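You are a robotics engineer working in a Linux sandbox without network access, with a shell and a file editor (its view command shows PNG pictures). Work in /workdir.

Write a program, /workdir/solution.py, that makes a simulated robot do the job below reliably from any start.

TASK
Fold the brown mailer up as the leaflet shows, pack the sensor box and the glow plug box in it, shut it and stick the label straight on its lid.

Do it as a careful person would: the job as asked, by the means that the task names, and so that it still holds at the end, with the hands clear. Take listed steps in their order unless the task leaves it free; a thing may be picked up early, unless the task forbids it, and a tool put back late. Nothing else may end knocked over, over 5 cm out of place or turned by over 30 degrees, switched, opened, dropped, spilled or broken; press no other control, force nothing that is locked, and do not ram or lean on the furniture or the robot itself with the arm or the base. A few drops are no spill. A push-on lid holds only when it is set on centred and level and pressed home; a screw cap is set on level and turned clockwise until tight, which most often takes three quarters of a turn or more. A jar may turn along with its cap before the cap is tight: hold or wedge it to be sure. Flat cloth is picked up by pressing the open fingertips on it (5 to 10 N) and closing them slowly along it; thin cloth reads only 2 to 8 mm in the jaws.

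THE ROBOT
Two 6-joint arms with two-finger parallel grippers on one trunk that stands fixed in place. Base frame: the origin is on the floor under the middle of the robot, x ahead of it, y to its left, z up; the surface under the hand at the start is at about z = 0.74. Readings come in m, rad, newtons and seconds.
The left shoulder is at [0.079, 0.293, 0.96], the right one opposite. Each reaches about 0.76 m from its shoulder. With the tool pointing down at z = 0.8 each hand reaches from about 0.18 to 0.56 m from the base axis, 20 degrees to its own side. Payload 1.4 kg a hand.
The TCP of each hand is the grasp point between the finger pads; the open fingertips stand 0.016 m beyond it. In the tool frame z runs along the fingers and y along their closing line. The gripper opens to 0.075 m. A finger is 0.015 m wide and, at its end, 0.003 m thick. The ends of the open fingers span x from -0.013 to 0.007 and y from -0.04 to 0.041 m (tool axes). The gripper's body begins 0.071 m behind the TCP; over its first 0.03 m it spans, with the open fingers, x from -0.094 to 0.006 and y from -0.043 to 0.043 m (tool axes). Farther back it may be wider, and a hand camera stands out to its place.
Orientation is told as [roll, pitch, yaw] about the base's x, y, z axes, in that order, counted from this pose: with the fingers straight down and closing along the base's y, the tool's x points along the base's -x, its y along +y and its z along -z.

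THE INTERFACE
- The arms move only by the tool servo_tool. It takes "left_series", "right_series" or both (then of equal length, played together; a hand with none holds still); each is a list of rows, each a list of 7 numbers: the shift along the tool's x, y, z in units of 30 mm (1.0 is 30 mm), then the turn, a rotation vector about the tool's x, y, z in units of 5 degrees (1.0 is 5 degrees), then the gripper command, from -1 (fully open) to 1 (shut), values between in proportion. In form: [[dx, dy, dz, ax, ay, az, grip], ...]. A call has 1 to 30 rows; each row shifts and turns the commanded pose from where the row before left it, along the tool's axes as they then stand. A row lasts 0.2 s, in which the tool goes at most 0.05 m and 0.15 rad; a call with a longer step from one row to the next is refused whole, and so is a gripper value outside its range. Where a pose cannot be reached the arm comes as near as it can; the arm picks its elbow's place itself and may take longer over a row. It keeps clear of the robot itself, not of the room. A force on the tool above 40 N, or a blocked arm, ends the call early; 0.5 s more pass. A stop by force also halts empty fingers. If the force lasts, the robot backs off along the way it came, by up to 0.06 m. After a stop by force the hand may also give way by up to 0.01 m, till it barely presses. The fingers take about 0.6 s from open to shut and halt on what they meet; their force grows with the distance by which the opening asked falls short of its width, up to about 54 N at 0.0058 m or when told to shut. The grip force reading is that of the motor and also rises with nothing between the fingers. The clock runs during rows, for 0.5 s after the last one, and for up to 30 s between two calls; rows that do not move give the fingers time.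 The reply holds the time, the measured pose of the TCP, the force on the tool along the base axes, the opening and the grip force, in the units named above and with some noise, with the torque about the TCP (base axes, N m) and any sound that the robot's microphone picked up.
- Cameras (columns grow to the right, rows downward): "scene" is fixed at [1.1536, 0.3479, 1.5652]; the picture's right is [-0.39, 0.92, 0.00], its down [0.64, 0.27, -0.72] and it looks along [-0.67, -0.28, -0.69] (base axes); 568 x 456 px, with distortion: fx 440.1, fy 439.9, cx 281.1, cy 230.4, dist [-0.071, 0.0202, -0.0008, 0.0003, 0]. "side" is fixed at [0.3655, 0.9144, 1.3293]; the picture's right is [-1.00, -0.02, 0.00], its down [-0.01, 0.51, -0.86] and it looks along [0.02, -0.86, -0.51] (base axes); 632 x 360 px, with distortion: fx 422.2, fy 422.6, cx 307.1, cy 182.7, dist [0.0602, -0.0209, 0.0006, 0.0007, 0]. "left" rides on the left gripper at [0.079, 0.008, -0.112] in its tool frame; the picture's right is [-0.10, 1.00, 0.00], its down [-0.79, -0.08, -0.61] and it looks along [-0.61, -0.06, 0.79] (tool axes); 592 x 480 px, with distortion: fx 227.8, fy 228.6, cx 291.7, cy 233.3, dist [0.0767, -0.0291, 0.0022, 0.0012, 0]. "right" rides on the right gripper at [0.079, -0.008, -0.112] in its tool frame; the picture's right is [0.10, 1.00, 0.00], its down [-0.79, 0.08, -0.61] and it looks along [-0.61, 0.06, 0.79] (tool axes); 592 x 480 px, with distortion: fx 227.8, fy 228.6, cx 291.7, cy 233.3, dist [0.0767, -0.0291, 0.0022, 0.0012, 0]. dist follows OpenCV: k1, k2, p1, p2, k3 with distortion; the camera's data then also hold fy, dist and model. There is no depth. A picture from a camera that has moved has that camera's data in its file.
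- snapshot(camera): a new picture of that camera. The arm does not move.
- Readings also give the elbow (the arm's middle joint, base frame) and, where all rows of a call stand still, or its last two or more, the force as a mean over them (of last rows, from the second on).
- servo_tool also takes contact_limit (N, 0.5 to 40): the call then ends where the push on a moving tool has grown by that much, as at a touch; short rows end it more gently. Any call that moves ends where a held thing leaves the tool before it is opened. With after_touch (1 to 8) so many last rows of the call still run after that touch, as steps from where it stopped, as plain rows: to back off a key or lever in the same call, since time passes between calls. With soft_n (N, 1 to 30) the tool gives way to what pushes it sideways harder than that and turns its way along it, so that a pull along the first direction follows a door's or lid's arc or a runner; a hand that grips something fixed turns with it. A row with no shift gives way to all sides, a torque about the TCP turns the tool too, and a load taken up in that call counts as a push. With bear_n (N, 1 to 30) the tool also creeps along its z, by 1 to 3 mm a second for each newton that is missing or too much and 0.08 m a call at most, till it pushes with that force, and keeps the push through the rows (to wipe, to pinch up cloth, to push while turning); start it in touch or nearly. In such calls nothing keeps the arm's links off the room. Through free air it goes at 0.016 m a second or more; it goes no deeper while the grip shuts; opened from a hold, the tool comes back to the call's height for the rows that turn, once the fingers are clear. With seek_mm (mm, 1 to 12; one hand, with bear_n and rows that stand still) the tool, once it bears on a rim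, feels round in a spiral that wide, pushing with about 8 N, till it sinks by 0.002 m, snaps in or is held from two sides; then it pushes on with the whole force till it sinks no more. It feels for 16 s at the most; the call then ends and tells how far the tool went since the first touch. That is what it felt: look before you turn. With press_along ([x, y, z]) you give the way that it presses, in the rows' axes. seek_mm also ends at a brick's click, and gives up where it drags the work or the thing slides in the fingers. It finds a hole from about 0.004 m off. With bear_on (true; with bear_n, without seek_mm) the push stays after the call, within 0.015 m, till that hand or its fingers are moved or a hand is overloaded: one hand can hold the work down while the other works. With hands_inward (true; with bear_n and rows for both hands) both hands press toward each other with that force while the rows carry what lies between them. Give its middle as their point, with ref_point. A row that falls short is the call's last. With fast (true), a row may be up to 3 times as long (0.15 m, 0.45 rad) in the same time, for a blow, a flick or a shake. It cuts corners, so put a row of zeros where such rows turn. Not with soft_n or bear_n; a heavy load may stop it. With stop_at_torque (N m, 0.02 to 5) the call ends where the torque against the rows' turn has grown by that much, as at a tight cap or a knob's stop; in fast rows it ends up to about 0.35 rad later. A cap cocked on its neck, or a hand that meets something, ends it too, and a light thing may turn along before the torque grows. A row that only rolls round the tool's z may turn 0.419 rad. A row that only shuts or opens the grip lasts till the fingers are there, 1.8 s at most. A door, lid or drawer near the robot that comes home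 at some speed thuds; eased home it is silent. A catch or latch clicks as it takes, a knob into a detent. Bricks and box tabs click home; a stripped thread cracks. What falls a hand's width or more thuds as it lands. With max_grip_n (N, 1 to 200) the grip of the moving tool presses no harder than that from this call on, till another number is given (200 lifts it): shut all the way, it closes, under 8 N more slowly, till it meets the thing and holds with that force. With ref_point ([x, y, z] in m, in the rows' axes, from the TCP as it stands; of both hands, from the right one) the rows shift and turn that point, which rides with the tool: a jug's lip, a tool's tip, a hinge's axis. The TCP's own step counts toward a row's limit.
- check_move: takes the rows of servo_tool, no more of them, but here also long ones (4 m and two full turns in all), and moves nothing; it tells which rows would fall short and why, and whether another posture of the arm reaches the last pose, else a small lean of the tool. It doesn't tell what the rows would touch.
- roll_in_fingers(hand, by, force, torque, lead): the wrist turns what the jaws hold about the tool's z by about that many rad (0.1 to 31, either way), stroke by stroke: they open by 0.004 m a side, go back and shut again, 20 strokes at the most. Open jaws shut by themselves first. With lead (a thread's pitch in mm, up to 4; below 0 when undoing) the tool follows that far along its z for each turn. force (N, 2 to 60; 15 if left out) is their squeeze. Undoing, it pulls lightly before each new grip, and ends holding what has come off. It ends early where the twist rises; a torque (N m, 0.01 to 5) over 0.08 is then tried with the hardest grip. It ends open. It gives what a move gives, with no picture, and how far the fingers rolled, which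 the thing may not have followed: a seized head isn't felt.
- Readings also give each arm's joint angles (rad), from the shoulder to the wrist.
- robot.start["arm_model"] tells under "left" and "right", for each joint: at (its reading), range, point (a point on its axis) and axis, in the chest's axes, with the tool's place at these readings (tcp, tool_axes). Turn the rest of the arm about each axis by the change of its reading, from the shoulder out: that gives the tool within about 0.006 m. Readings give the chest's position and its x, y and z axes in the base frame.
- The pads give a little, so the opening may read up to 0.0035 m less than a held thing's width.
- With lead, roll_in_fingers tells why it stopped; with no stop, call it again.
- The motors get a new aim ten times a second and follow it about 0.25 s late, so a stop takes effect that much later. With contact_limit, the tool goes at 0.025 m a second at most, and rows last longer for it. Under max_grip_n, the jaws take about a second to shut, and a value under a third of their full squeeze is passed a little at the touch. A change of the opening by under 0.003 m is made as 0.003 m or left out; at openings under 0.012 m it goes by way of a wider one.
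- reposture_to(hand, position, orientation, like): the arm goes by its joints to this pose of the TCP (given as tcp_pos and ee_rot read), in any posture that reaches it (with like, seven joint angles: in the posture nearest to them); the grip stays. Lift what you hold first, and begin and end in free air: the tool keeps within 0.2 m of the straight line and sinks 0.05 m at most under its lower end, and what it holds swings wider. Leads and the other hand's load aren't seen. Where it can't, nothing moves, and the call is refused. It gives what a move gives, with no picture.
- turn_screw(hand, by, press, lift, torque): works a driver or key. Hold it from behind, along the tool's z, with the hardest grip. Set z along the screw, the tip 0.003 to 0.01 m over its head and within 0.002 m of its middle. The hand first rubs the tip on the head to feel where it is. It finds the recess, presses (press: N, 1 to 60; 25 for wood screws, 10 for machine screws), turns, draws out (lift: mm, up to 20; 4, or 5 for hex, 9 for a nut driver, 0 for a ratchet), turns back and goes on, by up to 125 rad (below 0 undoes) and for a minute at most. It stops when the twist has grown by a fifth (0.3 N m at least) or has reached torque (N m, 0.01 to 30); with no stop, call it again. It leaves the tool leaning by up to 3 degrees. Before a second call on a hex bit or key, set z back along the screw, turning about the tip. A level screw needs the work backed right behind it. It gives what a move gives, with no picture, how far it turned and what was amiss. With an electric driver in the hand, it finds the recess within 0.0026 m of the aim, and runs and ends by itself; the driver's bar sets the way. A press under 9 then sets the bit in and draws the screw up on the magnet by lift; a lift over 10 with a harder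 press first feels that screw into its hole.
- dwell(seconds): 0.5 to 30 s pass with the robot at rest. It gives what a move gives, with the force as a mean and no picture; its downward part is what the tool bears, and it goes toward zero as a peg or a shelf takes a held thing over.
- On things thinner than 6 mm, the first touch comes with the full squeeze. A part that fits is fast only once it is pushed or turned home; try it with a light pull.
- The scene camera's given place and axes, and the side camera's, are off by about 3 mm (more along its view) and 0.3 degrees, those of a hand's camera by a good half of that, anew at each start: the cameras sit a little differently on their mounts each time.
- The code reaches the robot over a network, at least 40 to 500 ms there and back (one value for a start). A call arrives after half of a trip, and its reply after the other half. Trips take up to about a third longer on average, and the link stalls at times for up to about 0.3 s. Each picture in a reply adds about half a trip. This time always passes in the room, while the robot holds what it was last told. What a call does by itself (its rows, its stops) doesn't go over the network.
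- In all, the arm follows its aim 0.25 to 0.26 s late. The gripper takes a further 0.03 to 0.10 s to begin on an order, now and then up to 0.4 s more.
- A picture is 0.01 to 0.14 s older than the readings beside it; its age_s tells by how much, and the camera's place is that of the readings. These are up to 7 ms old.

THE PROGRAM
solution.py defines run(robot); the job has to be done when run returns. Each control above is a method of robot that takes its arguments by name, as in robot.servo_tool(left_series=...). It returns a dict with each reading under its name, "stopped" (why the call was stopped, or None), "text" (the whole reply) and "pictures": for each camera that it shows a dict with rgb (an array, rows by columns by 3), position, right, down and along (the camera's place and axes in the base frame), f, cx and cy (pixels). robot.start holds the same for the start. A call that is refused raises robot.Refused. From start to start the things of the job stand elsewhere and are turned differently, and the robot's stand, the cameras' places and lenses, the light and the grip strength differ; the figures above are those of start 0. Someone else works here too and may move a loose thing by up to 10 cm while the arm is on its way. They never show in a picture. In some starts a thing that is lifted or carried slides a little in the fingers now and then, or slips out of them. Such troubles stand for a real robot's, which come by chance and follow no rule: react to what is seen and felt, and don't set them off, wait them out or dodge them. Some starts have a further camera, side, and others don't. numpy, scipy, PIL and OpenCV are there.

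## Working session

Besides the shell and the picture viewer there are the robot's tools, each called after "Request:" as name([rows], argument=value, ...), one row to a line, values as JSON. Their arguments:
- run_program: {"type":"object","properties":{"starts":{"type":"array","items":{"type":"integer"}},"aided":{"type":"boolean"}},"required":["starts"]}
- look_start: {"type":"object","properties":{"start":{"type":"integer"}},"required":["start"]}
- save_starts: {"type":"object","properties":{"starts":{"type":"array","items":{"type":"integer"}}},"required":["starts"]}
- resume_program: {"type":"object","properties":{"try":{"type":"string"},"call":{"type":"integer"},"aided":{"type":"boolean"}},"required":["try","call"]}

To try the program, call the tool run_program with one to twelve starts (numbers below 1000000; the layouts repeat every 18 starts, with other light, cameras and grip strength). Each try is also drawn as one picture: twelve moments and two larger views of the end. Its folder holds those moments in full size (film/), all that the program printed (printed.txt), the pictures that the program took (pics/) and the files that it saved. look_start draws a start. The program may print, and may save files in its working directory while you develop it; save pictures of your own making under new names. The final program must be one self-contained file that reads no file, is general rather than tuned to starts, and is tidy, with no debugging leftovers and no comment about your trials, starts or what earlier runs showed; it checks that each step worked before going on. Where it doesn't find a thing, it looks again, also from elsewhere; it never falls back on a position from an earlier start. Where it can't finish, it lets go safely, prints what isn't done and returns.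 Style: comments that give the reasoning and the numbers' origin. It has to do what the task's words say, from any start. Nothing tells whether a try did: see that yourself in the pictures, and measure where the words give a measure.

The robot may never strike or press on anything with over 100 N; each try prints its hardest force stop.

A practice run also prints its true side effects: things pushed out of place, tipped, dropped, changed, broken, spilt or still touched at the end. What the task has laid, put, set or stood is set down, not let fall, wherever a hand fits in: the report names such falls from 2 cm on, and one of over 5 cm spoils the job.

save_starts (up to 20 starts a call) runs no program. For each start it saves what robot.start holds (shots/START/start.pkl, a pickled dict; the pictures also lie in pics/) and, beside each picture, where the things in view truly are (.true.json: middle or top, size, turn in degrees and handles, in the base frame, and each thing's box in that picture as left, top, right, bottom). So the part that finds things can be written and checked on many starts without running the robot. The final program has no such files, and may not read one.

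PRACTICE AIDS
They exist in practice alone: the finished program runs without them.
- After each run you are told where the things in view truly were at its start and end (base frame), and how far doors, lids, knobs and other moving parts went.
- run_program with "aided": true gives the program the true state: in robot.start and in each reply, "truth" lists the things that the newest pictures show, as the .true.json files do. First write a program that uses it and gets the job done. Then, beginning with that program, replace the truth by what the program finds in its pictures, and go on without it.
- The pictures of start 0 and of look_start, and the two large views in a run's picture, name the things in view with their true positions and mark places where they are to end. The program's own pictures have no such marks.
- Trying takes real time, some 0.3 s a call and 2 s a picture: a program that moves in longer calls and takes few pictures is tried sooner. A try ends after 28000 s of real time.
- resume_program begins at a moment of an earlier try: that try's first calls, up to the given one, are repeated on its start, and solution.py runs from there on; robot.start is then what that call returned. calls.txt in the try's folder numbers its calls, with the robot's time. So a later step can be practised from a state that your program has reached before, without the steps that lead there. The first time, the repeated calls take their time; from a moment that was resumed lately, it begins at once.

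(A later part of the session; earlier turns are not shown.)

View /workdir/tmp/a.png

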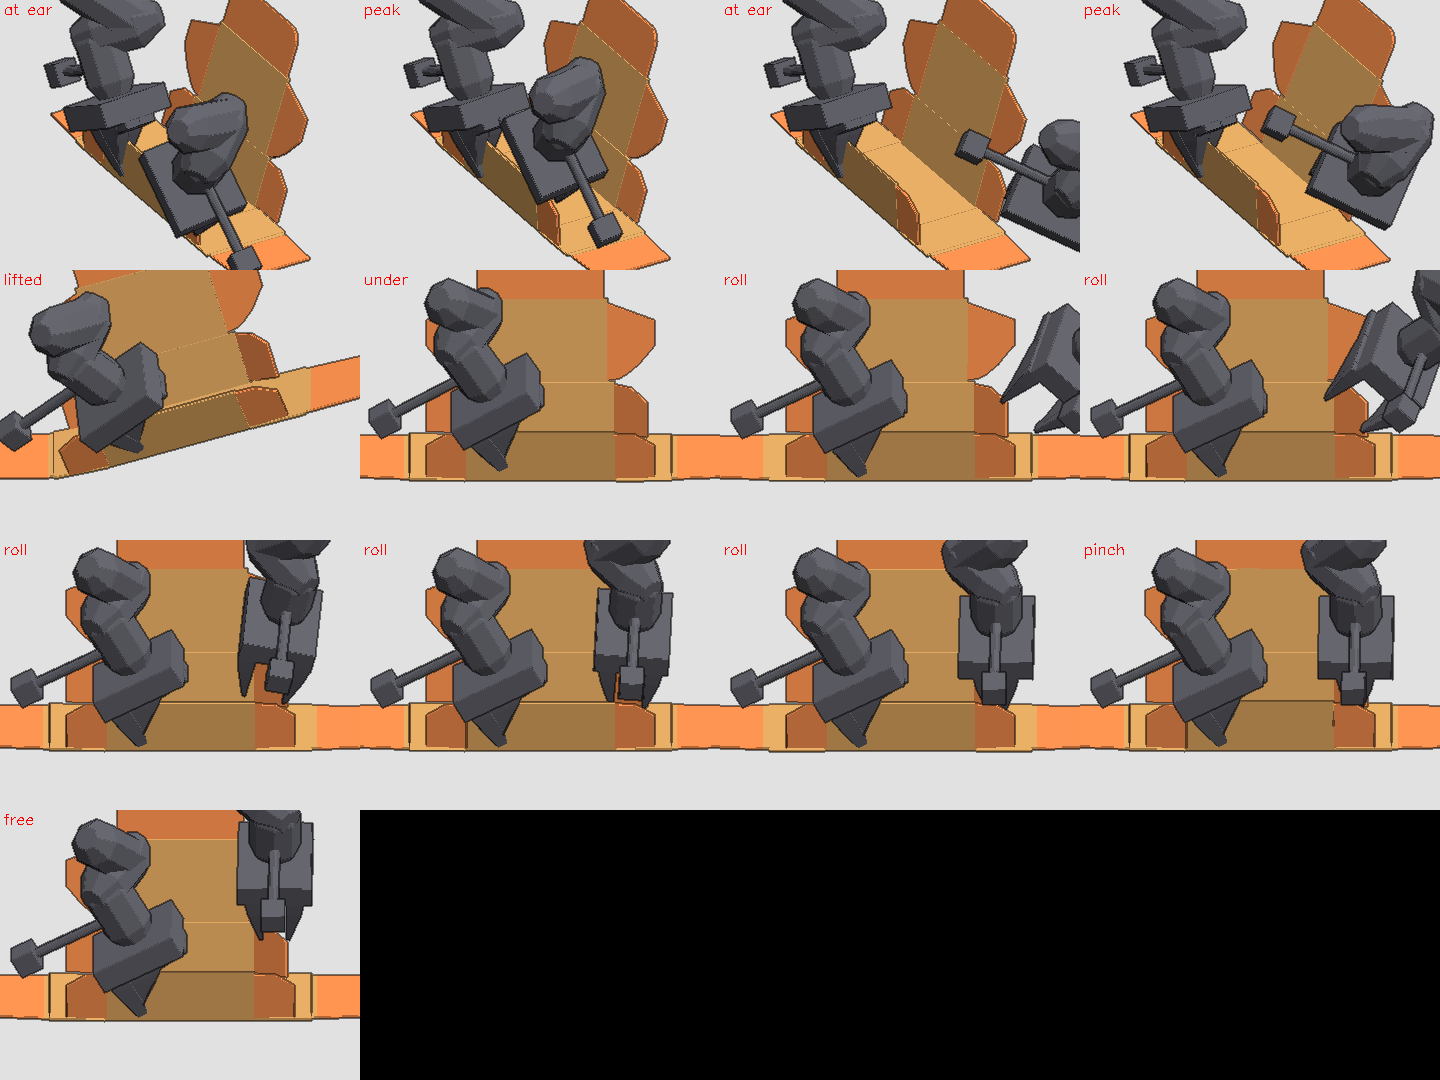

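```bash
cd /workdir; ls; ls src dev tmp | head -100; wc -l src/*.py dev/*.py
```

```text
dev
pics
runs
shots
solution.py
src
start0
tmp
dev:
base0.py
bench.py
build.py
e1.py
e2.py
e3.py
e4.py
e5.py
e6.py
fit0.py
harness.py
kin.py
lib.py
mont.py
off.py
old_rig.txt
search.py
show.py
vis0.py

src:
10_base.py
20_kin.py
25_shape.py
30_mailer.py
40_vision.py
50_rig.py
60_job.py

tmp:
004_start16.pkl
004_start4.pkl
a.png
an1.py
an2.py
an3.py
an4.py
an5.py
avg.png
avg.py
b.png
b1.py
g1.py
lay.py
m0.png
m1.png
mont.py
s1.py
t1.py
t2.py
t3.py
t4.py
t5.py
t6.py
truth.py
   81 src/10_base.py
  101 src/20_kin.py
   58 src/25_shape.py
   90 src/30_mailer.py
  308 src/40_vision.py
  231 src/50_rig.py
  138 src/60_job.py
   57 dev/base0.py
  163 dev/bench.py
   11 dev/build.py
   23 dev/e1.py
   27 dev/e2.py
   17 dev/e3.py
   32 dev/e4.py
   26 dev/e5.py
   19 dev/e6.py
   56 dev/fit0.py
   66 dev/harness.py
   36 dev/kin.py
   25 dev/lib.py
   10 dev/mont.py
   38 dev/off.py
   60 dev/search.py
   15 dev/show.py
   15 dev/vis0.py
 1703 total
```

```bash
cd /workdir; cat src/10_base.py src/20_kin.py src/25_shape.py src/30_mailer.py
```

```text
import cv2
import numpy as np
from scipy.ndimage import map_coordinates
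from scipy.spatial.transform import Rotation

HANDS = ("left", "right")
OTHER = {"left": "right", "right": "left"}
TABLE = 0.740                      # height of the table top, from the robot's description
X, Y, Z = np.eye(3)
DOWN = np.diag([-1.0, 1.0, -1.0])  # tool axes at roll = pitch = yaw = 0
rad, deg = np.radians, np.degrees


class Failed(Exception):
    """A step could not be done; the text says which."""


# ------------------------------------------------------------------ geometry

def unit(v):
    v = np.asarray(v, float)
    return v / np.maximum(np.linalg.norm(v, axis=-1, keepdims=True), 1e-12)


def turn(w):
    """Rotation matrix of a rotation vector."""
    return cv2.Rodrigues(np.asarray(w, float))[0]


def turn_of(R):
    """Rotation vector of a rotation matrix."""
    return Rotation.from_matrix(R).as_rotvec()


def pose(p=(0, 0, 0), R=None):
    T = np.eye(4)
    T[:3, 3] = p
    if R is not None:
        T[:3, :3] = R
    return T


def about(point, w):
    """The rigid motion that turns by the rotation vector w about a point."""
    R = turn(w)
    return pose(point - R @ point, R)


def inverse(T):
    return pose(-T[:3, :3].T @ T[:3, 3], T[:3, :3].T)


def apply(T, P):
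    return np.asarray(P, float) @ T[:3, :3].T + T[:3, 3]


def shifted(T, d):
    return pose(T[:3, 3] + d, T[:3, :3])


def between(A, B, t):
    """The pose a share t of the way from A to B."""
    R = A[:3, :3] @ turn(t * turn_of(A[:3, :3].T @ B[:3, :3]))
    return pose(A[:3, 3] + t * (B[:3, 3] - A[:3, 3]), R)


def gap(A, B):
    """Distance and angle between two poses."""
    return np.linalg.norm(A[:3, 3] - B[:3, 3]), np.linalg.norm(turn_of(A[:3, :3].T @ B[:3, :3]))


def heading(a):
    return np.array([np.cos(a), np.sin(a), 0.0])


def wrap(a, period=2 * np.pi):
    return (a + period / 2) % period - period / 2


def mm(*v):
    return np.array(v, float) / 1000


# ------------------------------------------------------------------ kinematics

JOINTS = [0, 1, 3, 4, 5, 6]        # the third of the seven listed joints is fixed
TIP = pose([0, 0, 0.016])          # fingertips in the tool frame; all hand poses below are of this point
LINK_KG = np.array([0, 1.2, 0.8, 0.4, 0.35, 0.8])   # rough masses, only to give the sag its shape

# What separates an arm's readings from where it truly is, with the spread expected of each term:
# joint zero errors, tilt and shift of the arm's foot, sag of joints 2 to 5 per N m of gravity
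# load, and the seat of the hand camera (turn, shift).
ARM_SPREAD = np.r_[[0.012, 0.025, 0.03, 0.045, 0.03, 0.03], [0.02, 0.02, 0.001], [0.005] * 3,
                   [0.001, 0.003, 0.015, 0.015], [0.004] * 3, [0.0018] * 3]
NO_ERROR = np.zeros(len(ARM_SPREAD))


class Chain:
    """One arm as a chain of six turning joints, from robot.start["arm_model"].

    Joint angles and poses may come in stacks, so that many can be judged at once.
    """

    def __init__(self, model, chest):
        self.at = np.array(model["at"])[JOINTS]
        self.range = np.array(model["range"])[JOINTS]
        self.point = np.array(model["point"])[JOINTS] + chest
        self.axis = unit(np.array(model["axis"])[JOINTS])
        self.skew = np.cross(np.eye(3), self.axis[:, None])
        axes = Rotation.from_matrix(np.array(model["tool_axes"]).T).as_matrix()
        self.tool = pose(np.array(model["tcp"]) + chest, axes) @ TIP
        self.rest_load = self.load(self.at)
        # With the upper arm upright and all else level and ahead, the links' lengths can be read off.
        T, points, _ = self.links(rad([0, 0, 90, 0, 90, 0]))
        self.mirror = np.array([1, np.sign(self.axis[0, 2]), 1])
        self.shoulder, self.upper, self.fore = points[1] - points[0], points[2] - points[1], points[3] - points[2]
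        self.wrist = points[4, 0] - points[3, 0]
        self.hub = apply(inverse(T), points[3] + self.wrist * X)     # where the last two axes cross

    def links(self, q):
        """Fingertip pose, and a point and the direction of each joint's axis."""
        a = (q - self.at)[..., None, None]
        steps = np.zeros(q.shape + (4, 4))
        steps[..., :3, :3] = np.eye(3) + np.sin(a) * self.skew + (1 - np.cos(a)) * (self.skew @ self.skew)
        steps[..., :3, 3] = self.point - (steps[..., :3, :3] @ self.point[..., None])[..., 0]
        steps[..., 3, 3] = 1
        for i in range(1, 6):
            steps[..., i, :, :] = steps[..., i - 1, :, :] @ steps[..., i, :, :]
        R = steps[..., :3, :3]
        points = (R @ self.point[..., None])[..., 0] + steps[..., :3, 3]
        return steps[..., 5, :, :] @ self.tool, points, (R @ self.axis[..., None])[..., 0]

    def load(self, q):
        """Gravity's torque on each joint."""
        T, points, axes = self.links(q)
        centres = np.vstack([points[1:], apply(T, [-0.044, 0, -0.135])])
        moment = np.cumsum((LINK_KG[:, None] * centres)[::-1], 0)[::-1]
        lever = moment - np.cumsum(LINK_KG[::-1])[::-1, None] * points
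        return 9.8 * (axes[:, 1] * lever[:, 0] - axes[:, 0] * lever[:, 1])

    def offsets(self, q, error):
        sag = np.r_[0, error[12:16], 0] * (self.load(q) - self.rest_load)
        return error[:6] + sag

    def foot(self, error):
        return shifted(about(self.point[0], error[6:9]), error[9:12])

    def tip(self, q, error=None):
        """Fingertip pose at joint readings q: as read, or the true one if the errors are given."""
        if error is None:
            return self.links(q)[0]
        return self.foot(error) @ self.links(q + self.offsets(q, error))[0]

    def jacobian(self, q):
        T, points, axes = self.links(q)
        return np.vstack([np.cross(axes, T[:3, 3] - points).T, axes.T])

    def angles(self, T):
        """The joint angles of a faultless arm for a fingertip pose; NaN beyond its length."""
        hub = (T[..., :3, :3] @ self.hub + T[..., :3, 3] - self.point[0]) * self.mirror
        x, z = T[..., :3, 0] * self.mirror, T[..., :3, 2] * self.mirror
        out = unit(hub * [1, 1, 0])
        pitch = wrap(np.arctan2(-z[..., 2], (z * out).sum(-1)) - np.pi / 2) + np.pi / 2
        r = (hub * out).sum(-1) - self.shoulder[0] - self.wrist * np.cos(pitch)
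        h = hub[..., 2] - self.shoulder[2] + self.wrist * np.sin(pitch)
        a, b, c = np.linalg.norm(self.upper), np.linalg.norm(self.fore), np.hypot(r, h)
        cosine = (a * a + c * c - b * b) / (2 * a * c)
        lift = np.arctan2(r, h) - np.arccos(np.where(np.abs(cosine) < 0.995, cosine, np.nan))
        fore = np.arctan2(a * np.cos(lift) - h, r - a * np.sin(lift)) + np.arctan2(self.fore[2], self.fore[0])
        x0 = -out * np.sin(pitch)[..., None] - Z * np.cos(pitch)[..., None]
        return np.stack([np.arctan2(hub[..., 1], hub[..., 0]), lift, fore - lift + np.pi / 2, pitch - fore,
                         np.arccos((z * np.cross(Z, out)).sum(-1)),
                         np.arctan2((np.cross(x0, x) * z).sum(-1), (x0 * x).sum(-1))], -1)

    def solve(self, T, error):
        """The joint readings at which the fingertips truly have this pose."""
        q = self.angles(inverse(self.foot(error)) @ T)
        return q - self.offsets(q - error[:6], error)

    def margin(self, q):
        """Radians left to the nearest joint end; negative for what cannot be reached."""
        return np.nan_to_num(np.minimum(q - self.range[:, 0], self.range[:, 1] - q).min(-1), nan=-1.0)


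# ------------------------------------------------------------------ the robot's shape

def _hand_balls():
    """Balls (x, y, z, radius in mm, from the fingertips) that fill a hand with its fingers shut.

    The outline was measured in pictures that one hand took of the other.
    """
    balls = [(2, 0, -5, 5), (-1, 0, -17, 9), (-1, 0, -33, 12), (-20, 0, -33, 10), (-38, 0, -50, 11)]
    balls += [(x, y, -55, 13) for x in (-1, -20) for y in (-7, 7)]                       # fingers
    balls += [(x, y, -83, 17) for x in (-80, -55, -28, -3) for y in (-31, -10, 10, 31)]  # slide plate
    balls += [(x, y, -66, 10) for x in (-86, -65) for y in (-14, 14)] + [(-82, 0, -110, 17)]
    balls += [(-44, 0, z, 31) for z in (-120, -145, -170)]                               # wrist
    balls += [(x, 0, -137, 7) for x in (0, 20, 40, 60)] + [(86, 0, -136, 19)]            # camera on its stalk
    return np.array(balls, float) / 1000


HAND_BALLS = _hand_balls()
FINGER_BALLS = 9


def block(frame, low, high):
    """An obstacle: a box between two corners in a frame."""
    return inverse(frame), np.array(low, float), np.array(high, float)


BEAM = block(np.eye(4), [-0.08, -0.435, 0.807], [0.163, 0.435, 0.857])     # the trunk's cross beam


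def arm_balls(chain, q, width):
    """Centres and radii of balls that fill an arm from the elbow on, at true joint angles q."""
    T, points, axes = chain.links(q)
    fingers, spread = HAND_BALLS[:FINGER_BALLS], np.array([0, width / 2, 0, 0])
    hand = np.vstack([fingers + spread, fingers - spread, HAND_BALLS[FINGER_BALLS:]])
    hub = T[..., :3, :3] @ chain.hub + T[..., :3, 3]
    elbow, wrist, out = points[..., 2, :], points[..., 3, :], unit(points[..., 4, :] - hub)
    arm = [elbow + t * (wrist - elbow) for t in np.linspace(0, 1, 9)]
    arm += [hub + out * d for d in (0, 0.03, 0.055)] + [(hub + wrist) / 2]
    centres = hand[:, :3] @ np.swapaxes(T[..., :3, :3], -1, -2) + T[..., None, :3, 3]
    return np.concatenate([centres, np.stack(arm, -2)], -2), np.r_[hand[:, 3], [0.034] * len(arm)]


def apart(a, b):
    """The gap between two sets of balls."""
    distance = np.linalg.norm(a[0][..., :, None, :] - b[0][..., None, :, :], axis=-1)
    return (distance - a[1][:, None] - b[1]).min((-1, -2))


def clearance(balls, blocks):
    """The gap between a set of balls and the nearest of some obstacles."""
    least = np.ones(balls[0].shape[:-2])
    for back, low, high in blocks:
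        centres = apply(back, balls[0])
        outside = np.maximum(low - centres, centres - high)
        distance = np.linalg.norm(np.maximum(outside, 0), axis=-1) + np.minimum(outside.max(-1), 0)
        least = np.minimum(least, (distance - balls[1]).min(-1))
    return least


# ------------------------------------------------------------------ the mailer's shape
# Measured on rectified pictures of the flat blank, in mm. The mailer's frame has its origin under
# the middle of the floor panel, x along the front wall to the right and y toward the lid.

CARD = 0.0028                      # thickness
SIDE_X, TOP_X, INNER_X, END_X = 93.4, 160.2, 167.1, 231.5   # creases and end of a side wall
EAR_X, EAR_END, WING_X = 90.0, 139.5, 82.0
WALL_Y, LID_Y, TUCK_Y, TUCK_END, FRONT_END = 54.0, 121.0, 225.2, 286.0, 120.3


def _panels():
    """name: (parent, point on the crease, crease axis, outline)."""
    def whole(half):
        return half + [(-x, y) for x, y in half[::-1]]

    corner = [(57 + 20 * np.cos(a), 265.8 + 20 * np.sin(a)) for a in rad([0, 22, 45, 68, 90])]
    ear = [(EAR_X, 58), (EAR_END, 59), (EAR_END, 102), (116, 117), (EAR_X, 118)]
    panels = {
        "floor": (None, (0, 0), X, whole([(SIDE_X, -WALL_Y), (SIDE_X, WALL_Y)])),
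        "front": ("floor", (0, -WALL_Y), -X,
                  whole([(0.1, -109.5), (8, -112.5), (11, -FRONT_END), (EAR_X, -FRONT_END), (EAR_X, -WALL_Y)])),
        "back": ("floor", (0, WALL_Y), X, whole([(EAR_X, WALL_Y), (EAR_X, LID_Y)])),
        "lid": ("back", (0, LID_Y), X, whole([(WING_X, LID_Y), (WING_X, TUCK_Y)])),
        "tuck": ("lid", (0, TUCK_Y), X, whole([(77, TUCK_Y)] + corner)),
    }
    sided = {
        "front ear": ("front", EAR_X, [(x, -y) for x, y in ear]),
        "back ear": ("back", EAR_X, ear),
        "wing": ("lid", WING_X, [(WING_X, 123.5), (95, 125.5), (105, 131), (120, 143.6), (EAR_END, 167.5),
                                 (EAR_END, 198), (WING_X, 219.3)]),
        "outer": ("floor", SIDE_X, [(SIDE_X, -55.2), (TOP_X, -55.2), (TOP_X, 55.2), (SIDE_X, 55.2)]),
        "top": ("outer", TOP_X, [(TOP_X, -51.5), (INNER_X, -51.3), (INNER_X, 51.3), (TOP_X, 51.5)]),
        "inner": ("top", INNER_X, [(INNER_X, -51.3), (END_X, -48), (END_X, 48), (INNER_X, 51.3)]),
    }
    for side, s in (("left", -1), ("right", 1)):
        for name, (parent, x, outline) in sided.items():
            parent = parent if parent in panels else f"{side} {parent}"
            panels[f"{side} {name}"] = (parent, (s * x, 0), -s * Y, [(s * a, b) for a, b in outline])
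    return {name: (parent, mm(*point, CARD * 500), axis, np.array(outline) / 1000)
            for name, (parent, point, axis, outline) in panels.items()}


PANELS = _panels()
NAMES = list(PANELS)
CREASES = NAMES[1:]
SIDE = {"left": -1, "right": 1}    # sign of x in the mailer's frame


def _rim(step=0.006):
    """Points along every panel's outline: panel number, place and outward normal, all unfolded."""
    owner, place, normal = [], [], []
    for k, name in enumerate(NAMES):
        outline = PANELS[name][3]
        way = np.sign(cv2.contourArea(outline.astype(np.float32), oriented=True))
        for a, b in zip(outline, np.roll(outline, -1, 0)):
            n = int(round(np.linalg.norm(b - a) / step))
            for t in (np.arange(n) + 0.5) / max(n, 1):
                owner.append(k)
                place.append([*(a + t * (b - a)), CARD / 2])
                normal.append(way * unit([b[1] - a[1], a[0] - b[0], 0]))
    return np.array(owner), np.array(place), np.array(normal)


RIM_OWNER, RIM_PLACE, RIM_NORMAL = _rim()


def panel_poses(state):
    """Where each panel's unfolded coordinates lie. state: x, y, yaw, then the creases' angles."""
    poses = {"floor": pose([state[0], state[1], TABLE], turn(Z * state[2]))}
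    for name, angle in zip(CREASES, state[3:]):
        parent, point, axis, _ = PANELS[name]
        poses[name] = poses[parent] @ about(point, axis * angle)
    return poses


def panel_blocks(state, names=NAMES):
    poses = panel_poses(state)
    return [block(poses[name], [*PANELS[name][3].min(0), 0], [*PANELS[name][3].max(0), CARD]) for name in names]


def fine_outline(name, step=0.02):
    """A panel's outline with enough points to bend with a lens's distortion."""
    outline = PANELS[name][3]
    return np.vstack([np.linspace(a, b, int(np.linalg.norm(b - a) / step) + 1, endpoint=False)
                      for a, b in zip(outline, np.roll(outline, -1, 0))])


OUTLINES = {name: fine_outline(name) for name in NAMES}
```

```bash
cd /workdir; cat src/50_rig.py src/60_job.py
```

```text
# ------------------------------------------------------------------ moving the arms

FULL_OPENING = 0.075
ROWS_PER_CALL, ROW_TIME = 30, 0.2
# Ways round things: how far the hand rises, and how far it draws back toward its shoulder.
DETOURS = [(0, 0), (0.04, 0), (0.04, 0.05), (0.1, 0), (0.1, 0.06), (0.02, 0.1), (0.1, 0.12), (0.18, 0), (0.18, 0.08), (0.25, 0.05)]
# Friction keeps each joint this far behind its aim (rad), so the aim is led by as much.
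LAG = np.array([0.003, 0.012, 0.010, 0.006, 0.006, 0.006])
# N m per rad between a joint and its aim, from pressing on the table and reading the force.
STIFFNESS = np.array([80.0, 80.0, 80.0, 10.0, 10.0, 10.0])


def tool(point, to_camera, lean=0.0, toward=None):
    """A fingertip pose. Upright, the fingers point down and the camera stands out along to_camera;
    from there the wrist is leant by `lean` degrees toward the level direction `toward`."""
    x = unit([to_camera[0], to_camera[1], 0])
    R = np.array([x, np.cross(-Z, x), -Z]).T
    if lean:
        R = turn(rad(lean) * np.cross(Z, unit(x if toward is None else toward))) @ R
    return pose(point, R)


class Aim:
    """A waypoint: the fingertips' pose, the opening (None keeps it), and the force and torque
    that they are to put on the work there."""

    def __init__(self, at, width=None, force=(0, 0, 0), torque=(0, 0, 0)):
        self.at, self.width, self.push = at, width, np.r_[force, torque].astype(float)

    def within(self, frame):
        R = frame[:3, :3]
        return Aim(frame @ self.at, self.width, R @ self.push[:3], R @ self.push[3:])

    def moved(self, d):
        return Aim(shifted(self.at, d), self.width)

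    def pushing(self, force):
        return Aim(self.at, self.width, force)


class Arm:
    """What is known of one arm's command; the rows of servo_tool are steps from the last one."""

    def __init__(self, chain, joints):
        self.chain, self.width = chain, FULL_OPENING
        self.restart(joints)

    def restart(self, joints):
        self.q = joints.copy()              # where the joints are meant to be
        self.push = np.zeros(6)
        self.lead = np.zeros(6)             # against friction
        self.aim = self.chain.tip(joints)   # the pose that the robot has been given

    @property
    def knot(self):
        return np.r_[self.q, self.push, self.width]

    def wound(self, knot):
        """The joint aims that make the soft joints deliver a knot's force."""
        return knot[:6] + self.chain.jacobian(knot[:6]).T @ knot[6:12] / STIFFNESS

    def row(self, knot):
        """The row that leads to a knot of a path: six joint positions, force, torque and opening."""
        self.lead = np.clip(self.lead + 2 * (knot[:6] - self.q), -LAG, LAG)
        self.q, self.push, self.width = knot[:6], knot[6:12], knot[12]
        aim = self.chain.tip(np.clip(self.wound(knot) + self.lead, *(self.chain.range + [0.004, -0.004]).T))
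        step = TIP @ inverse(self.aim) @ aim @ inverse(TIP)
        self.aim = aim
        grip = np.clip(1 - 2 * self.width / FULL_OPENING, -1, 1)
        return [*(step[:3, 3] / 0.03).tolist(), *(deg(turn_of(step[:3, :3])) / 5).tolist(), float(grip)]


class Rig:
    """The robot, moved in true base-frame poses of the fingertips."""

    def __init__(self, robot):
        self.robot, self.reading = robot, robot.start
        chest = np.array(self.reading["chest position"])
        self.chains = {hand: Chain(self.reading["arm_model"][hand], chest) for hand in HANDS}
        self.arms = {hand: Arm(self.chains[hand], self.joints(hand)) for hand in HANDS}
        self.tracker = Tracker(self.chains)
        self.fixed_cameras = [c for c in ("scene", "side") if c in robot.start["pictures"]]

    def joints(self, hand):
        return np.array(self.reading[hand + "_joint angles"])[JOINTS]

    def width(self, hand):
        return self.reading[hand + "_gripper_width"]

    def force(self, hand):
        return np.array(self.reading[hand + "_contact_force"])

    def tip(self, hand):
        """Where the fingertips are."""
        return self.chains[hand].tip(self.joints(hand), self.tracker[hand])

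    def goal(self, hand):
        """Where they were last sent."""
        return self.chains[hand].tip(self.arms[hand].q, self.tracker[hand])

    def behind(self, hand):
        return (self.goal(hand) - self.tip(hand))[:3, 3]

    def view(self, camera, picture=None):
        picture = picture or self.robot.snapshot(camera=camera)["pictures"][camera]
        view = View(camera, picture, {hand: self.joints(hand) for hand in HANDS})
        self.tracker.place(view)
        return view

    def plan(self, hand, aims, speed):
        """Knots, a row apart, along straight lines through the aims."""
        arm, error = self.arms[hand], self.tracker[hand]
        knot, last, path = arm.knot, self.goal(hand), []
        for aim in aims:
            start, end = knot[6:], np.r_[aim.push, knot[12] if aim.width is None else aim.width]
            change = end - start
            distance, angle = gap(last, aim.at)
            distance = max(distance, np.linalg.norm(change[:3]) / 700)   # the arm gives about 700 N/m
            angle += 0.02 * np.linalg.norm(change[:3])                   # and the wrist up to 0.02 rad/N
            rows = max(distance / (speed * ROW_TIME), angle / min(0.11, speed * ROW_TIME * 8), abs(change[6]) / 0.025)
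            rows = max(1, int(np.ceil(rows - 1e-6)))
            for i in range(1, rows + 1):
                q = arm.chain.solve(between(last, aim.at, i / rows), error)
                if arm.chain.margin(q) < 0:
                    raise Failed(f"the {hand} hand cannot reach where it has to go")
                knot = np.r_[q, start + change * i / rows]
                path.append(knot)
            last = aim.at
        return path

    def balls(self, hand, q=None, width=None):
        """Balls that fill an arm where it is meant to be, or at other joint readings."""
        arm, error = self.arms[hand], self.tracker[hand]
        q = (arm.q if q is None else q) + arm.chain.offsets(arm.q, error)
        centres, radii = arm_balls(arm.chain, q, arm.width if width is None else width)
        return apply(arm.chain.foot(error), centres), radii

    def check_room(self, paths):
        balls = {hand: self.balls(hand, paths[hand][:, :6], paths[hand][:, 12].max()) if hand in paths
                 else self.balls(hand) for hand in HANDS}
        if apart(*balls.values()).min() < 0.006 or min(clearance(balls[h], [BEAM]).min() for h in paths) < 0.002:
            raise Failed("the arm would touch the robot")

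    def play(self, paths, **options):
        """Runs joint paths of one or both arms together; the shorter one is stretched."""
        count = max(len(path) for path in paths.values())
        for hand, path in paths.items():
            knots = np.vstack([self.arms[hand].knot, path])
            at = np.linspace(0, len(path), count + 1)[1:]
            paths[hand] = np.array([np.interp(at, np.arange(len(knots)), column) for column in knots.T]).T
        self.check_room(paths)
        for first in range(0, count, ROWS_PER_CALL):
            series = {hand + "_series": [self.arms[hand].row(knot) for knot in path[first:first + ROWS_PER_CALL]]
                      for hand, path in paths.items()}
            self.reading = self.robot.servo_tool(**series, **options)
            short = [hand for hand in paths if any(key.startswith(hand + " hand out of reach") for key in self.reading)]
            if self.reading["stopped"] or short:
                # The robot has dropped the old command and goes on from where the arm stands.
                for hand in paths if self.reading["stopped"] else short:
                    self.arms[hand].restart(self.joints(hand))
                return False
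        return True

    def move(self, hand, aims, speed=0.15, **options):
        return self.move_both({hand: aims}, speed, **options)

    def move_both(self, ways, speed=0.15, **options):
        return self.play({hand: self.plan(hand, aims, speed) for hand, aims in ways.items()}, **options)

    def grip(self, hand, width, **options):
        self.play({hand: [np.r_[self.arms[hand].knot[:12], width]]}, **options)

    def correction(self, hand, axes):
        """The change of force, along the given axes, that would bring the fingertips to their goal."""
        J = self.chains[hand].jacobian(self.arms[hand].q)[:3]
        give = axes @ (J / STIFFNESS) @ J.T @ axes.T
        return np.linalg.solve(give, axes @ self.behind(hand)) @ axes

    def drive(self, hand, aims, step=0.014, axes=(X, Y, Z), limit=16.0, tolerance=0.003, tries=3, **options):
        """Follows a path against a load; tells whether the hand got to its end. The arm gives
        3 to 7 mm a newton, so after each short step the force is raised by what it fell behind."""
        arm, axes = self.arms[hand], np.array(axes)
        stops, last, width = [], self.goal(hand), arm.width
        for aim in aims:
            n = max(1, int(np.ceil(np.dot(gap(last, aim.at), [1, 0.05]) / step - 0.3)))
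            new = width if aim.width is None else aim.width
            stops += [Aim(between(last, aim.at, t), width + t * (new - width)) for t in np.arange(1, n + 1) / n]
            last, width = aim.at, new
        for i, stop in enumerate(stops + (stops[-1:] or [Aim(last)]) * tries):
            if i >= len(stops) and np.linalg.norm(axes @ self.behind(hand)) < tolerance:
                return True
            force = arm.push[:3] + 0.9 * self.correction(hand, axes)
            if not self.move(hand, [stop.pushing(force * min(1, limit / (np.linalg.norm(force) + 1e-9)))], 0.1, **options):
                return False
        return np.linalg.norm(axes @ self.behind(hand)) < 2 * tolerance

    def travel(self, hand, aim, obstacles, room=0.015):
        """Goes through free air, joint by joint, by the lowest of some detours that keeps clear."""
        arm, chain, error = self.arms[hand], self.chains[hand], self.tracker[hand]
        width = arm.width if aim.width is None else aim.width
        ends = self.goal(hand), aim.at
        last = chain.solve(aim.at, error)
        if chain.margin(last) < 0:
            raise Failed(f"the {hand} hand cannot reach where it has to go")
        other, best = self.balls(OTHER[hand]), (-1, None)
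        for rise, back in DETOURS:
            level = max(T[2, 3] for T in ends) + rise
            stops = [chain.solve(shifted(T, Z * (level - T[2, 3]) + back * unit((chain.point[0] - T[:3, 3]) * [1, 1, 0])), error)
                     for T in ends if rise or back]
            stops = [arm.q] + [np.clip(q, *(chain.range + [0.05, -0.05]).T) for q in stops if not np.isnan(q).any()] + [last]
            q = np.vstack([np.linspace(a, b, self._rows(chain, a, b) + 1)[1:] for a, b in zip(stops, stops[1:])])
            balls = self.balls(hand, np.vstack([arm.q, q]), max(width, arm.width))
            gaps = np.minimum(clearance(balls, obstacles + [BEAM]), apart(balls, other) - 0.015)
            # Near its ends a way may be as tight as the ends themselves are.
            steps = np.arange(len(gaps))
            allowed = np.minimum(room, np.minimum(gaps[0] - 0.004 + 0.002 * steps, gaps[-1] - 0.004 + 0.002 * steps[::-1]))
            best = max(best, ((gaps - allowed).min(), q), key=lambda pair: pair[0])
            if best[0] >= 0:
                break
        if best[0] < -room:
            raise Failed(f"the {hand} hand finds no free way")
        q = best[1]
        return self.play({hand: np.c_[q, np.zeros((len(q), 6)), np.linspace(arm.width, width, len(q) + 1)[1:]]})

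    @staticmethod
    def _rows(chain, a, b):
        """Rows for a move between two joint positions, at 0.2 m and 0.6 rad a second at most."""
        poses = chain.tip(np.linspace(a, b, 7))
        return 1 + int(6 * max(max(np.divide(gap(A, B), [0.04, 0.12])) for A, B in zip(poses, poses[1:])))


# ------------------------------------------------------------------ folding
# All paths are written in mm for the mailer's right side and mirrored for its left.

TABLE_TOP = block(np.eye(4), [-1, -1, 0], [2, 1, TABLE])
HOLD_N = 22.0


def at(side, point, camera, lean=0, toward=0, width=0.0):
    """An aim in the mailer's frame; camera and toward are headings in degrees from its x."""
    flip = np.array([SIDE[side], 1, 1])
    return Aim(tool(flip * point / 1000, flip * heading(rad(camera)), lean, flip * heading(rad(toward))), width / 1000)


def on_panel(name, point, **angles):
    """Where a point of the flat blank (mm) lies in the mailer's frame, with creases at these angles."""
    point = np.array(point, float)
    while name != "floor":
        parent, hinge, axis, _ = PANELS[name]
        point = apply(about(hinge * 1000, axis * rad(angles.get(name.split()[-1], 0))), point)
        name = parent
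    return point


def backed(aim, distance):
    """The aim drawn back along the fingers."""
    return aim.moved(-distance * aim.at[:3, 2])


class Job(Rig):
    def __init__(self, robot):
        super().__init__(robot)
        self.things = {}

    def trace(self, *a, **k):
        pass

    def placed(self, aims):
        return [aim.within(self.tracker.frame) for aim in aims]

    def obstacles(self):
        return panel_blocks(self.tracker["mailer"]) + list(self.things.values()) + [TABLE_TOP]

    def go(self, hand, aim):
        self.travel(hand, aim.within(self.tracker.frame), self.obstacles())

    def park(self, hand):
        self.travel(hand, Aim(tool([0.30, -0.33 * SIDE[hand], 0.95], -X)), self.obstacles())

    def hold(self, hand, aim, force=HOLD_N, rise=0.075):
        """Pins the mailer down with the fingertips."""
        self.go(hand, aim.moved(rise * Z))
        near, down = self.placed([aim.moved(0.008 * Z), aim])
        self.move(hand, [near])
        self.drive(hand, [], limit=4, tolerance=0.002, tries=2)
        side = self.arms[hand].push[:3] * [1, 1, 0]
        self.move(hand, [down.pushing(side), down.pushing(-force * Z)], 0.06)

    def let_go(self, hand, rise=0.075):
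        here = Aim(self.goal(hand))
        self.move(hand, [here, here.moved(rise * Z)], 0.12)

    def ease(self, hand, aims, slack):
        """Goes back with a springy flap: the force is gone by the aim numbered slack."""
        force = self.arms[hand].push[:3]
        self.move(hand, [aim.pushing(force * max(0, 1 - (i + 1) / slack)) for i, aim in enumerate(aims)], 0.12)

    def ear_aim(self, side, wall, wall_angle, angle, off=4):
        sign = 1 if wall == "back" else -1
        point = on_panel(f"right {wall} ear", (127, sign * 86, -off), ear=angle, **{wall: wall_angle})
        return at(side, point, -135, 50, -10) if wall == "back" else at(side, point, 0, 45, -15)

    def fold_ear(self, side, wall, peak=140):
        wall_angle, now = self.tracker.angle(wall), self.tracker.angle(f"{side} {wall} ear")
        first = self.ear_aim(side, wall, wall_angle, now, 14)
        self.go(side, backed(first, 0.035))
        self.move(side, self.placed([first]))
        self.trace("at ear", 60)
        angles = np.arange(peak, now, -20)[::-1]
        self.drive(side, self.placed([self.ear_aim(side, wall, wall_angle + 12 * np.cos(rad(a)), a) for a in angles]))
        self.trace("peak", 60)
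        out = [self.ear_aim(side, wall, wall_angle, a) for a in np.linspace(peak, 70, 4)[1:]]
        self.ease(side, self.placed(out + [backed(out[-1], 0.03)]), 3)

    def wall_grip(self, hand, angle, width, lift=0, roll=0):
        """The aim that holds the front wall at an angle, leaning away from the other hand."""
        aim = at(hand, (35, -WALL_Y - 0, 36), 0, 38, 0, width)
        T = about(mm(0, -WALL_Y, 1.4), X * rad(90 - angle)) @ aim.at
        return Aim(shifted(about(mm(0, 0, 0), Y * rad(roll) * SIDE[hand]) @ T, lift * Z / 1000), aim.width)

    def take_front(self, hand):
        aim = self.wall_grip(hand, self.tracker.angle("front"), 28)
        self.go(hand, aim.moved(0.05 * Z))
        self.move(hand, self.placed([aim]))
        self.drive(hand, [], limit=4, tolerance=0.0015, tries=2)
        self.grip(hand, 0)

    def pin_front(self, hand, angle):
        aim, = self.placed([self.wall_grip(hand, angle, 0)])
        self.move(hand, [aim.pushing(-3 * Z), aim.pushing(-HOLD_N * Z)], 0.08)

    def drop_front(self, hand):
        here = Aim(self.goal(hand))
        self.move(hand, [here], 0.1)
        self.grip(hand, 0.035)
        self.move(hand, [here.moved(0.05 * Z)])

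    def ears(self, side):
        for wall in ("front", "back"):
            self.look()
            self.fold_ear(side, wall)
            self.trace("free")

    def roll_aim(self, side, x, z, lean, width):
        """Jaws across the side wall, with the inner fingertip at x, z."""
        R = turn(Y * rad(lean) * SIDE[side])
        centre = mm(SIDE[side] * x, -10, z) + R @ mm(SIDE[side] * width / 2, 0, 0)
        return Aim(pose(centre, R @ tool([0, 0, 0], -Y, 18)[:3, :3]), width / 1000)

    def side_wall(self, side):
        holder = OTHER[side]
        self.go(side, self.roll_aim(side, 255, 25, 45, 0))
        self.move_both({holder: self.placed([self.wall_grip(holder, 80, 0), self.wall_grip(holder, 74, 0, 18, 5)]),
                        side: self.placed([self.roll_aim(side, 250, 7, 45, 0)])}, 0.08)
        self.trace("lifted", 0)
        self.move(side, self.placed([self.roll_aim(side, 217, 7, 45, 0)]), 0.06)
        self.pin_front(holder, 88)
        self.trace("under", 0)
        for part in ([(180, 20, 45, 0), (150, 45, 45, 0), (125, 75, 45, 20), (100, 86, 45, 55)], [(80, 88, 45, 58), (55, 88, 45, 60)],
                     [(48, 70, 25, 55), (52, 52, 12, 47)], [(62, 36, 4, 36)], [(84, 28, 0, 13)]):
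            self.drive(side, self.placed([self.roll_aim(side, *p) for p in part]), tries=0)
            self.trace("roll", 0)
        self.grip(side, 0.004)
        self.trace("pinch", 0)
        self.grip(side, 0.03)
        self.move(side, [Aim(self.goal(side)), Aim(self.goal(side)).moved(0.06 * Z)])
        self.trace("free", 0)
```

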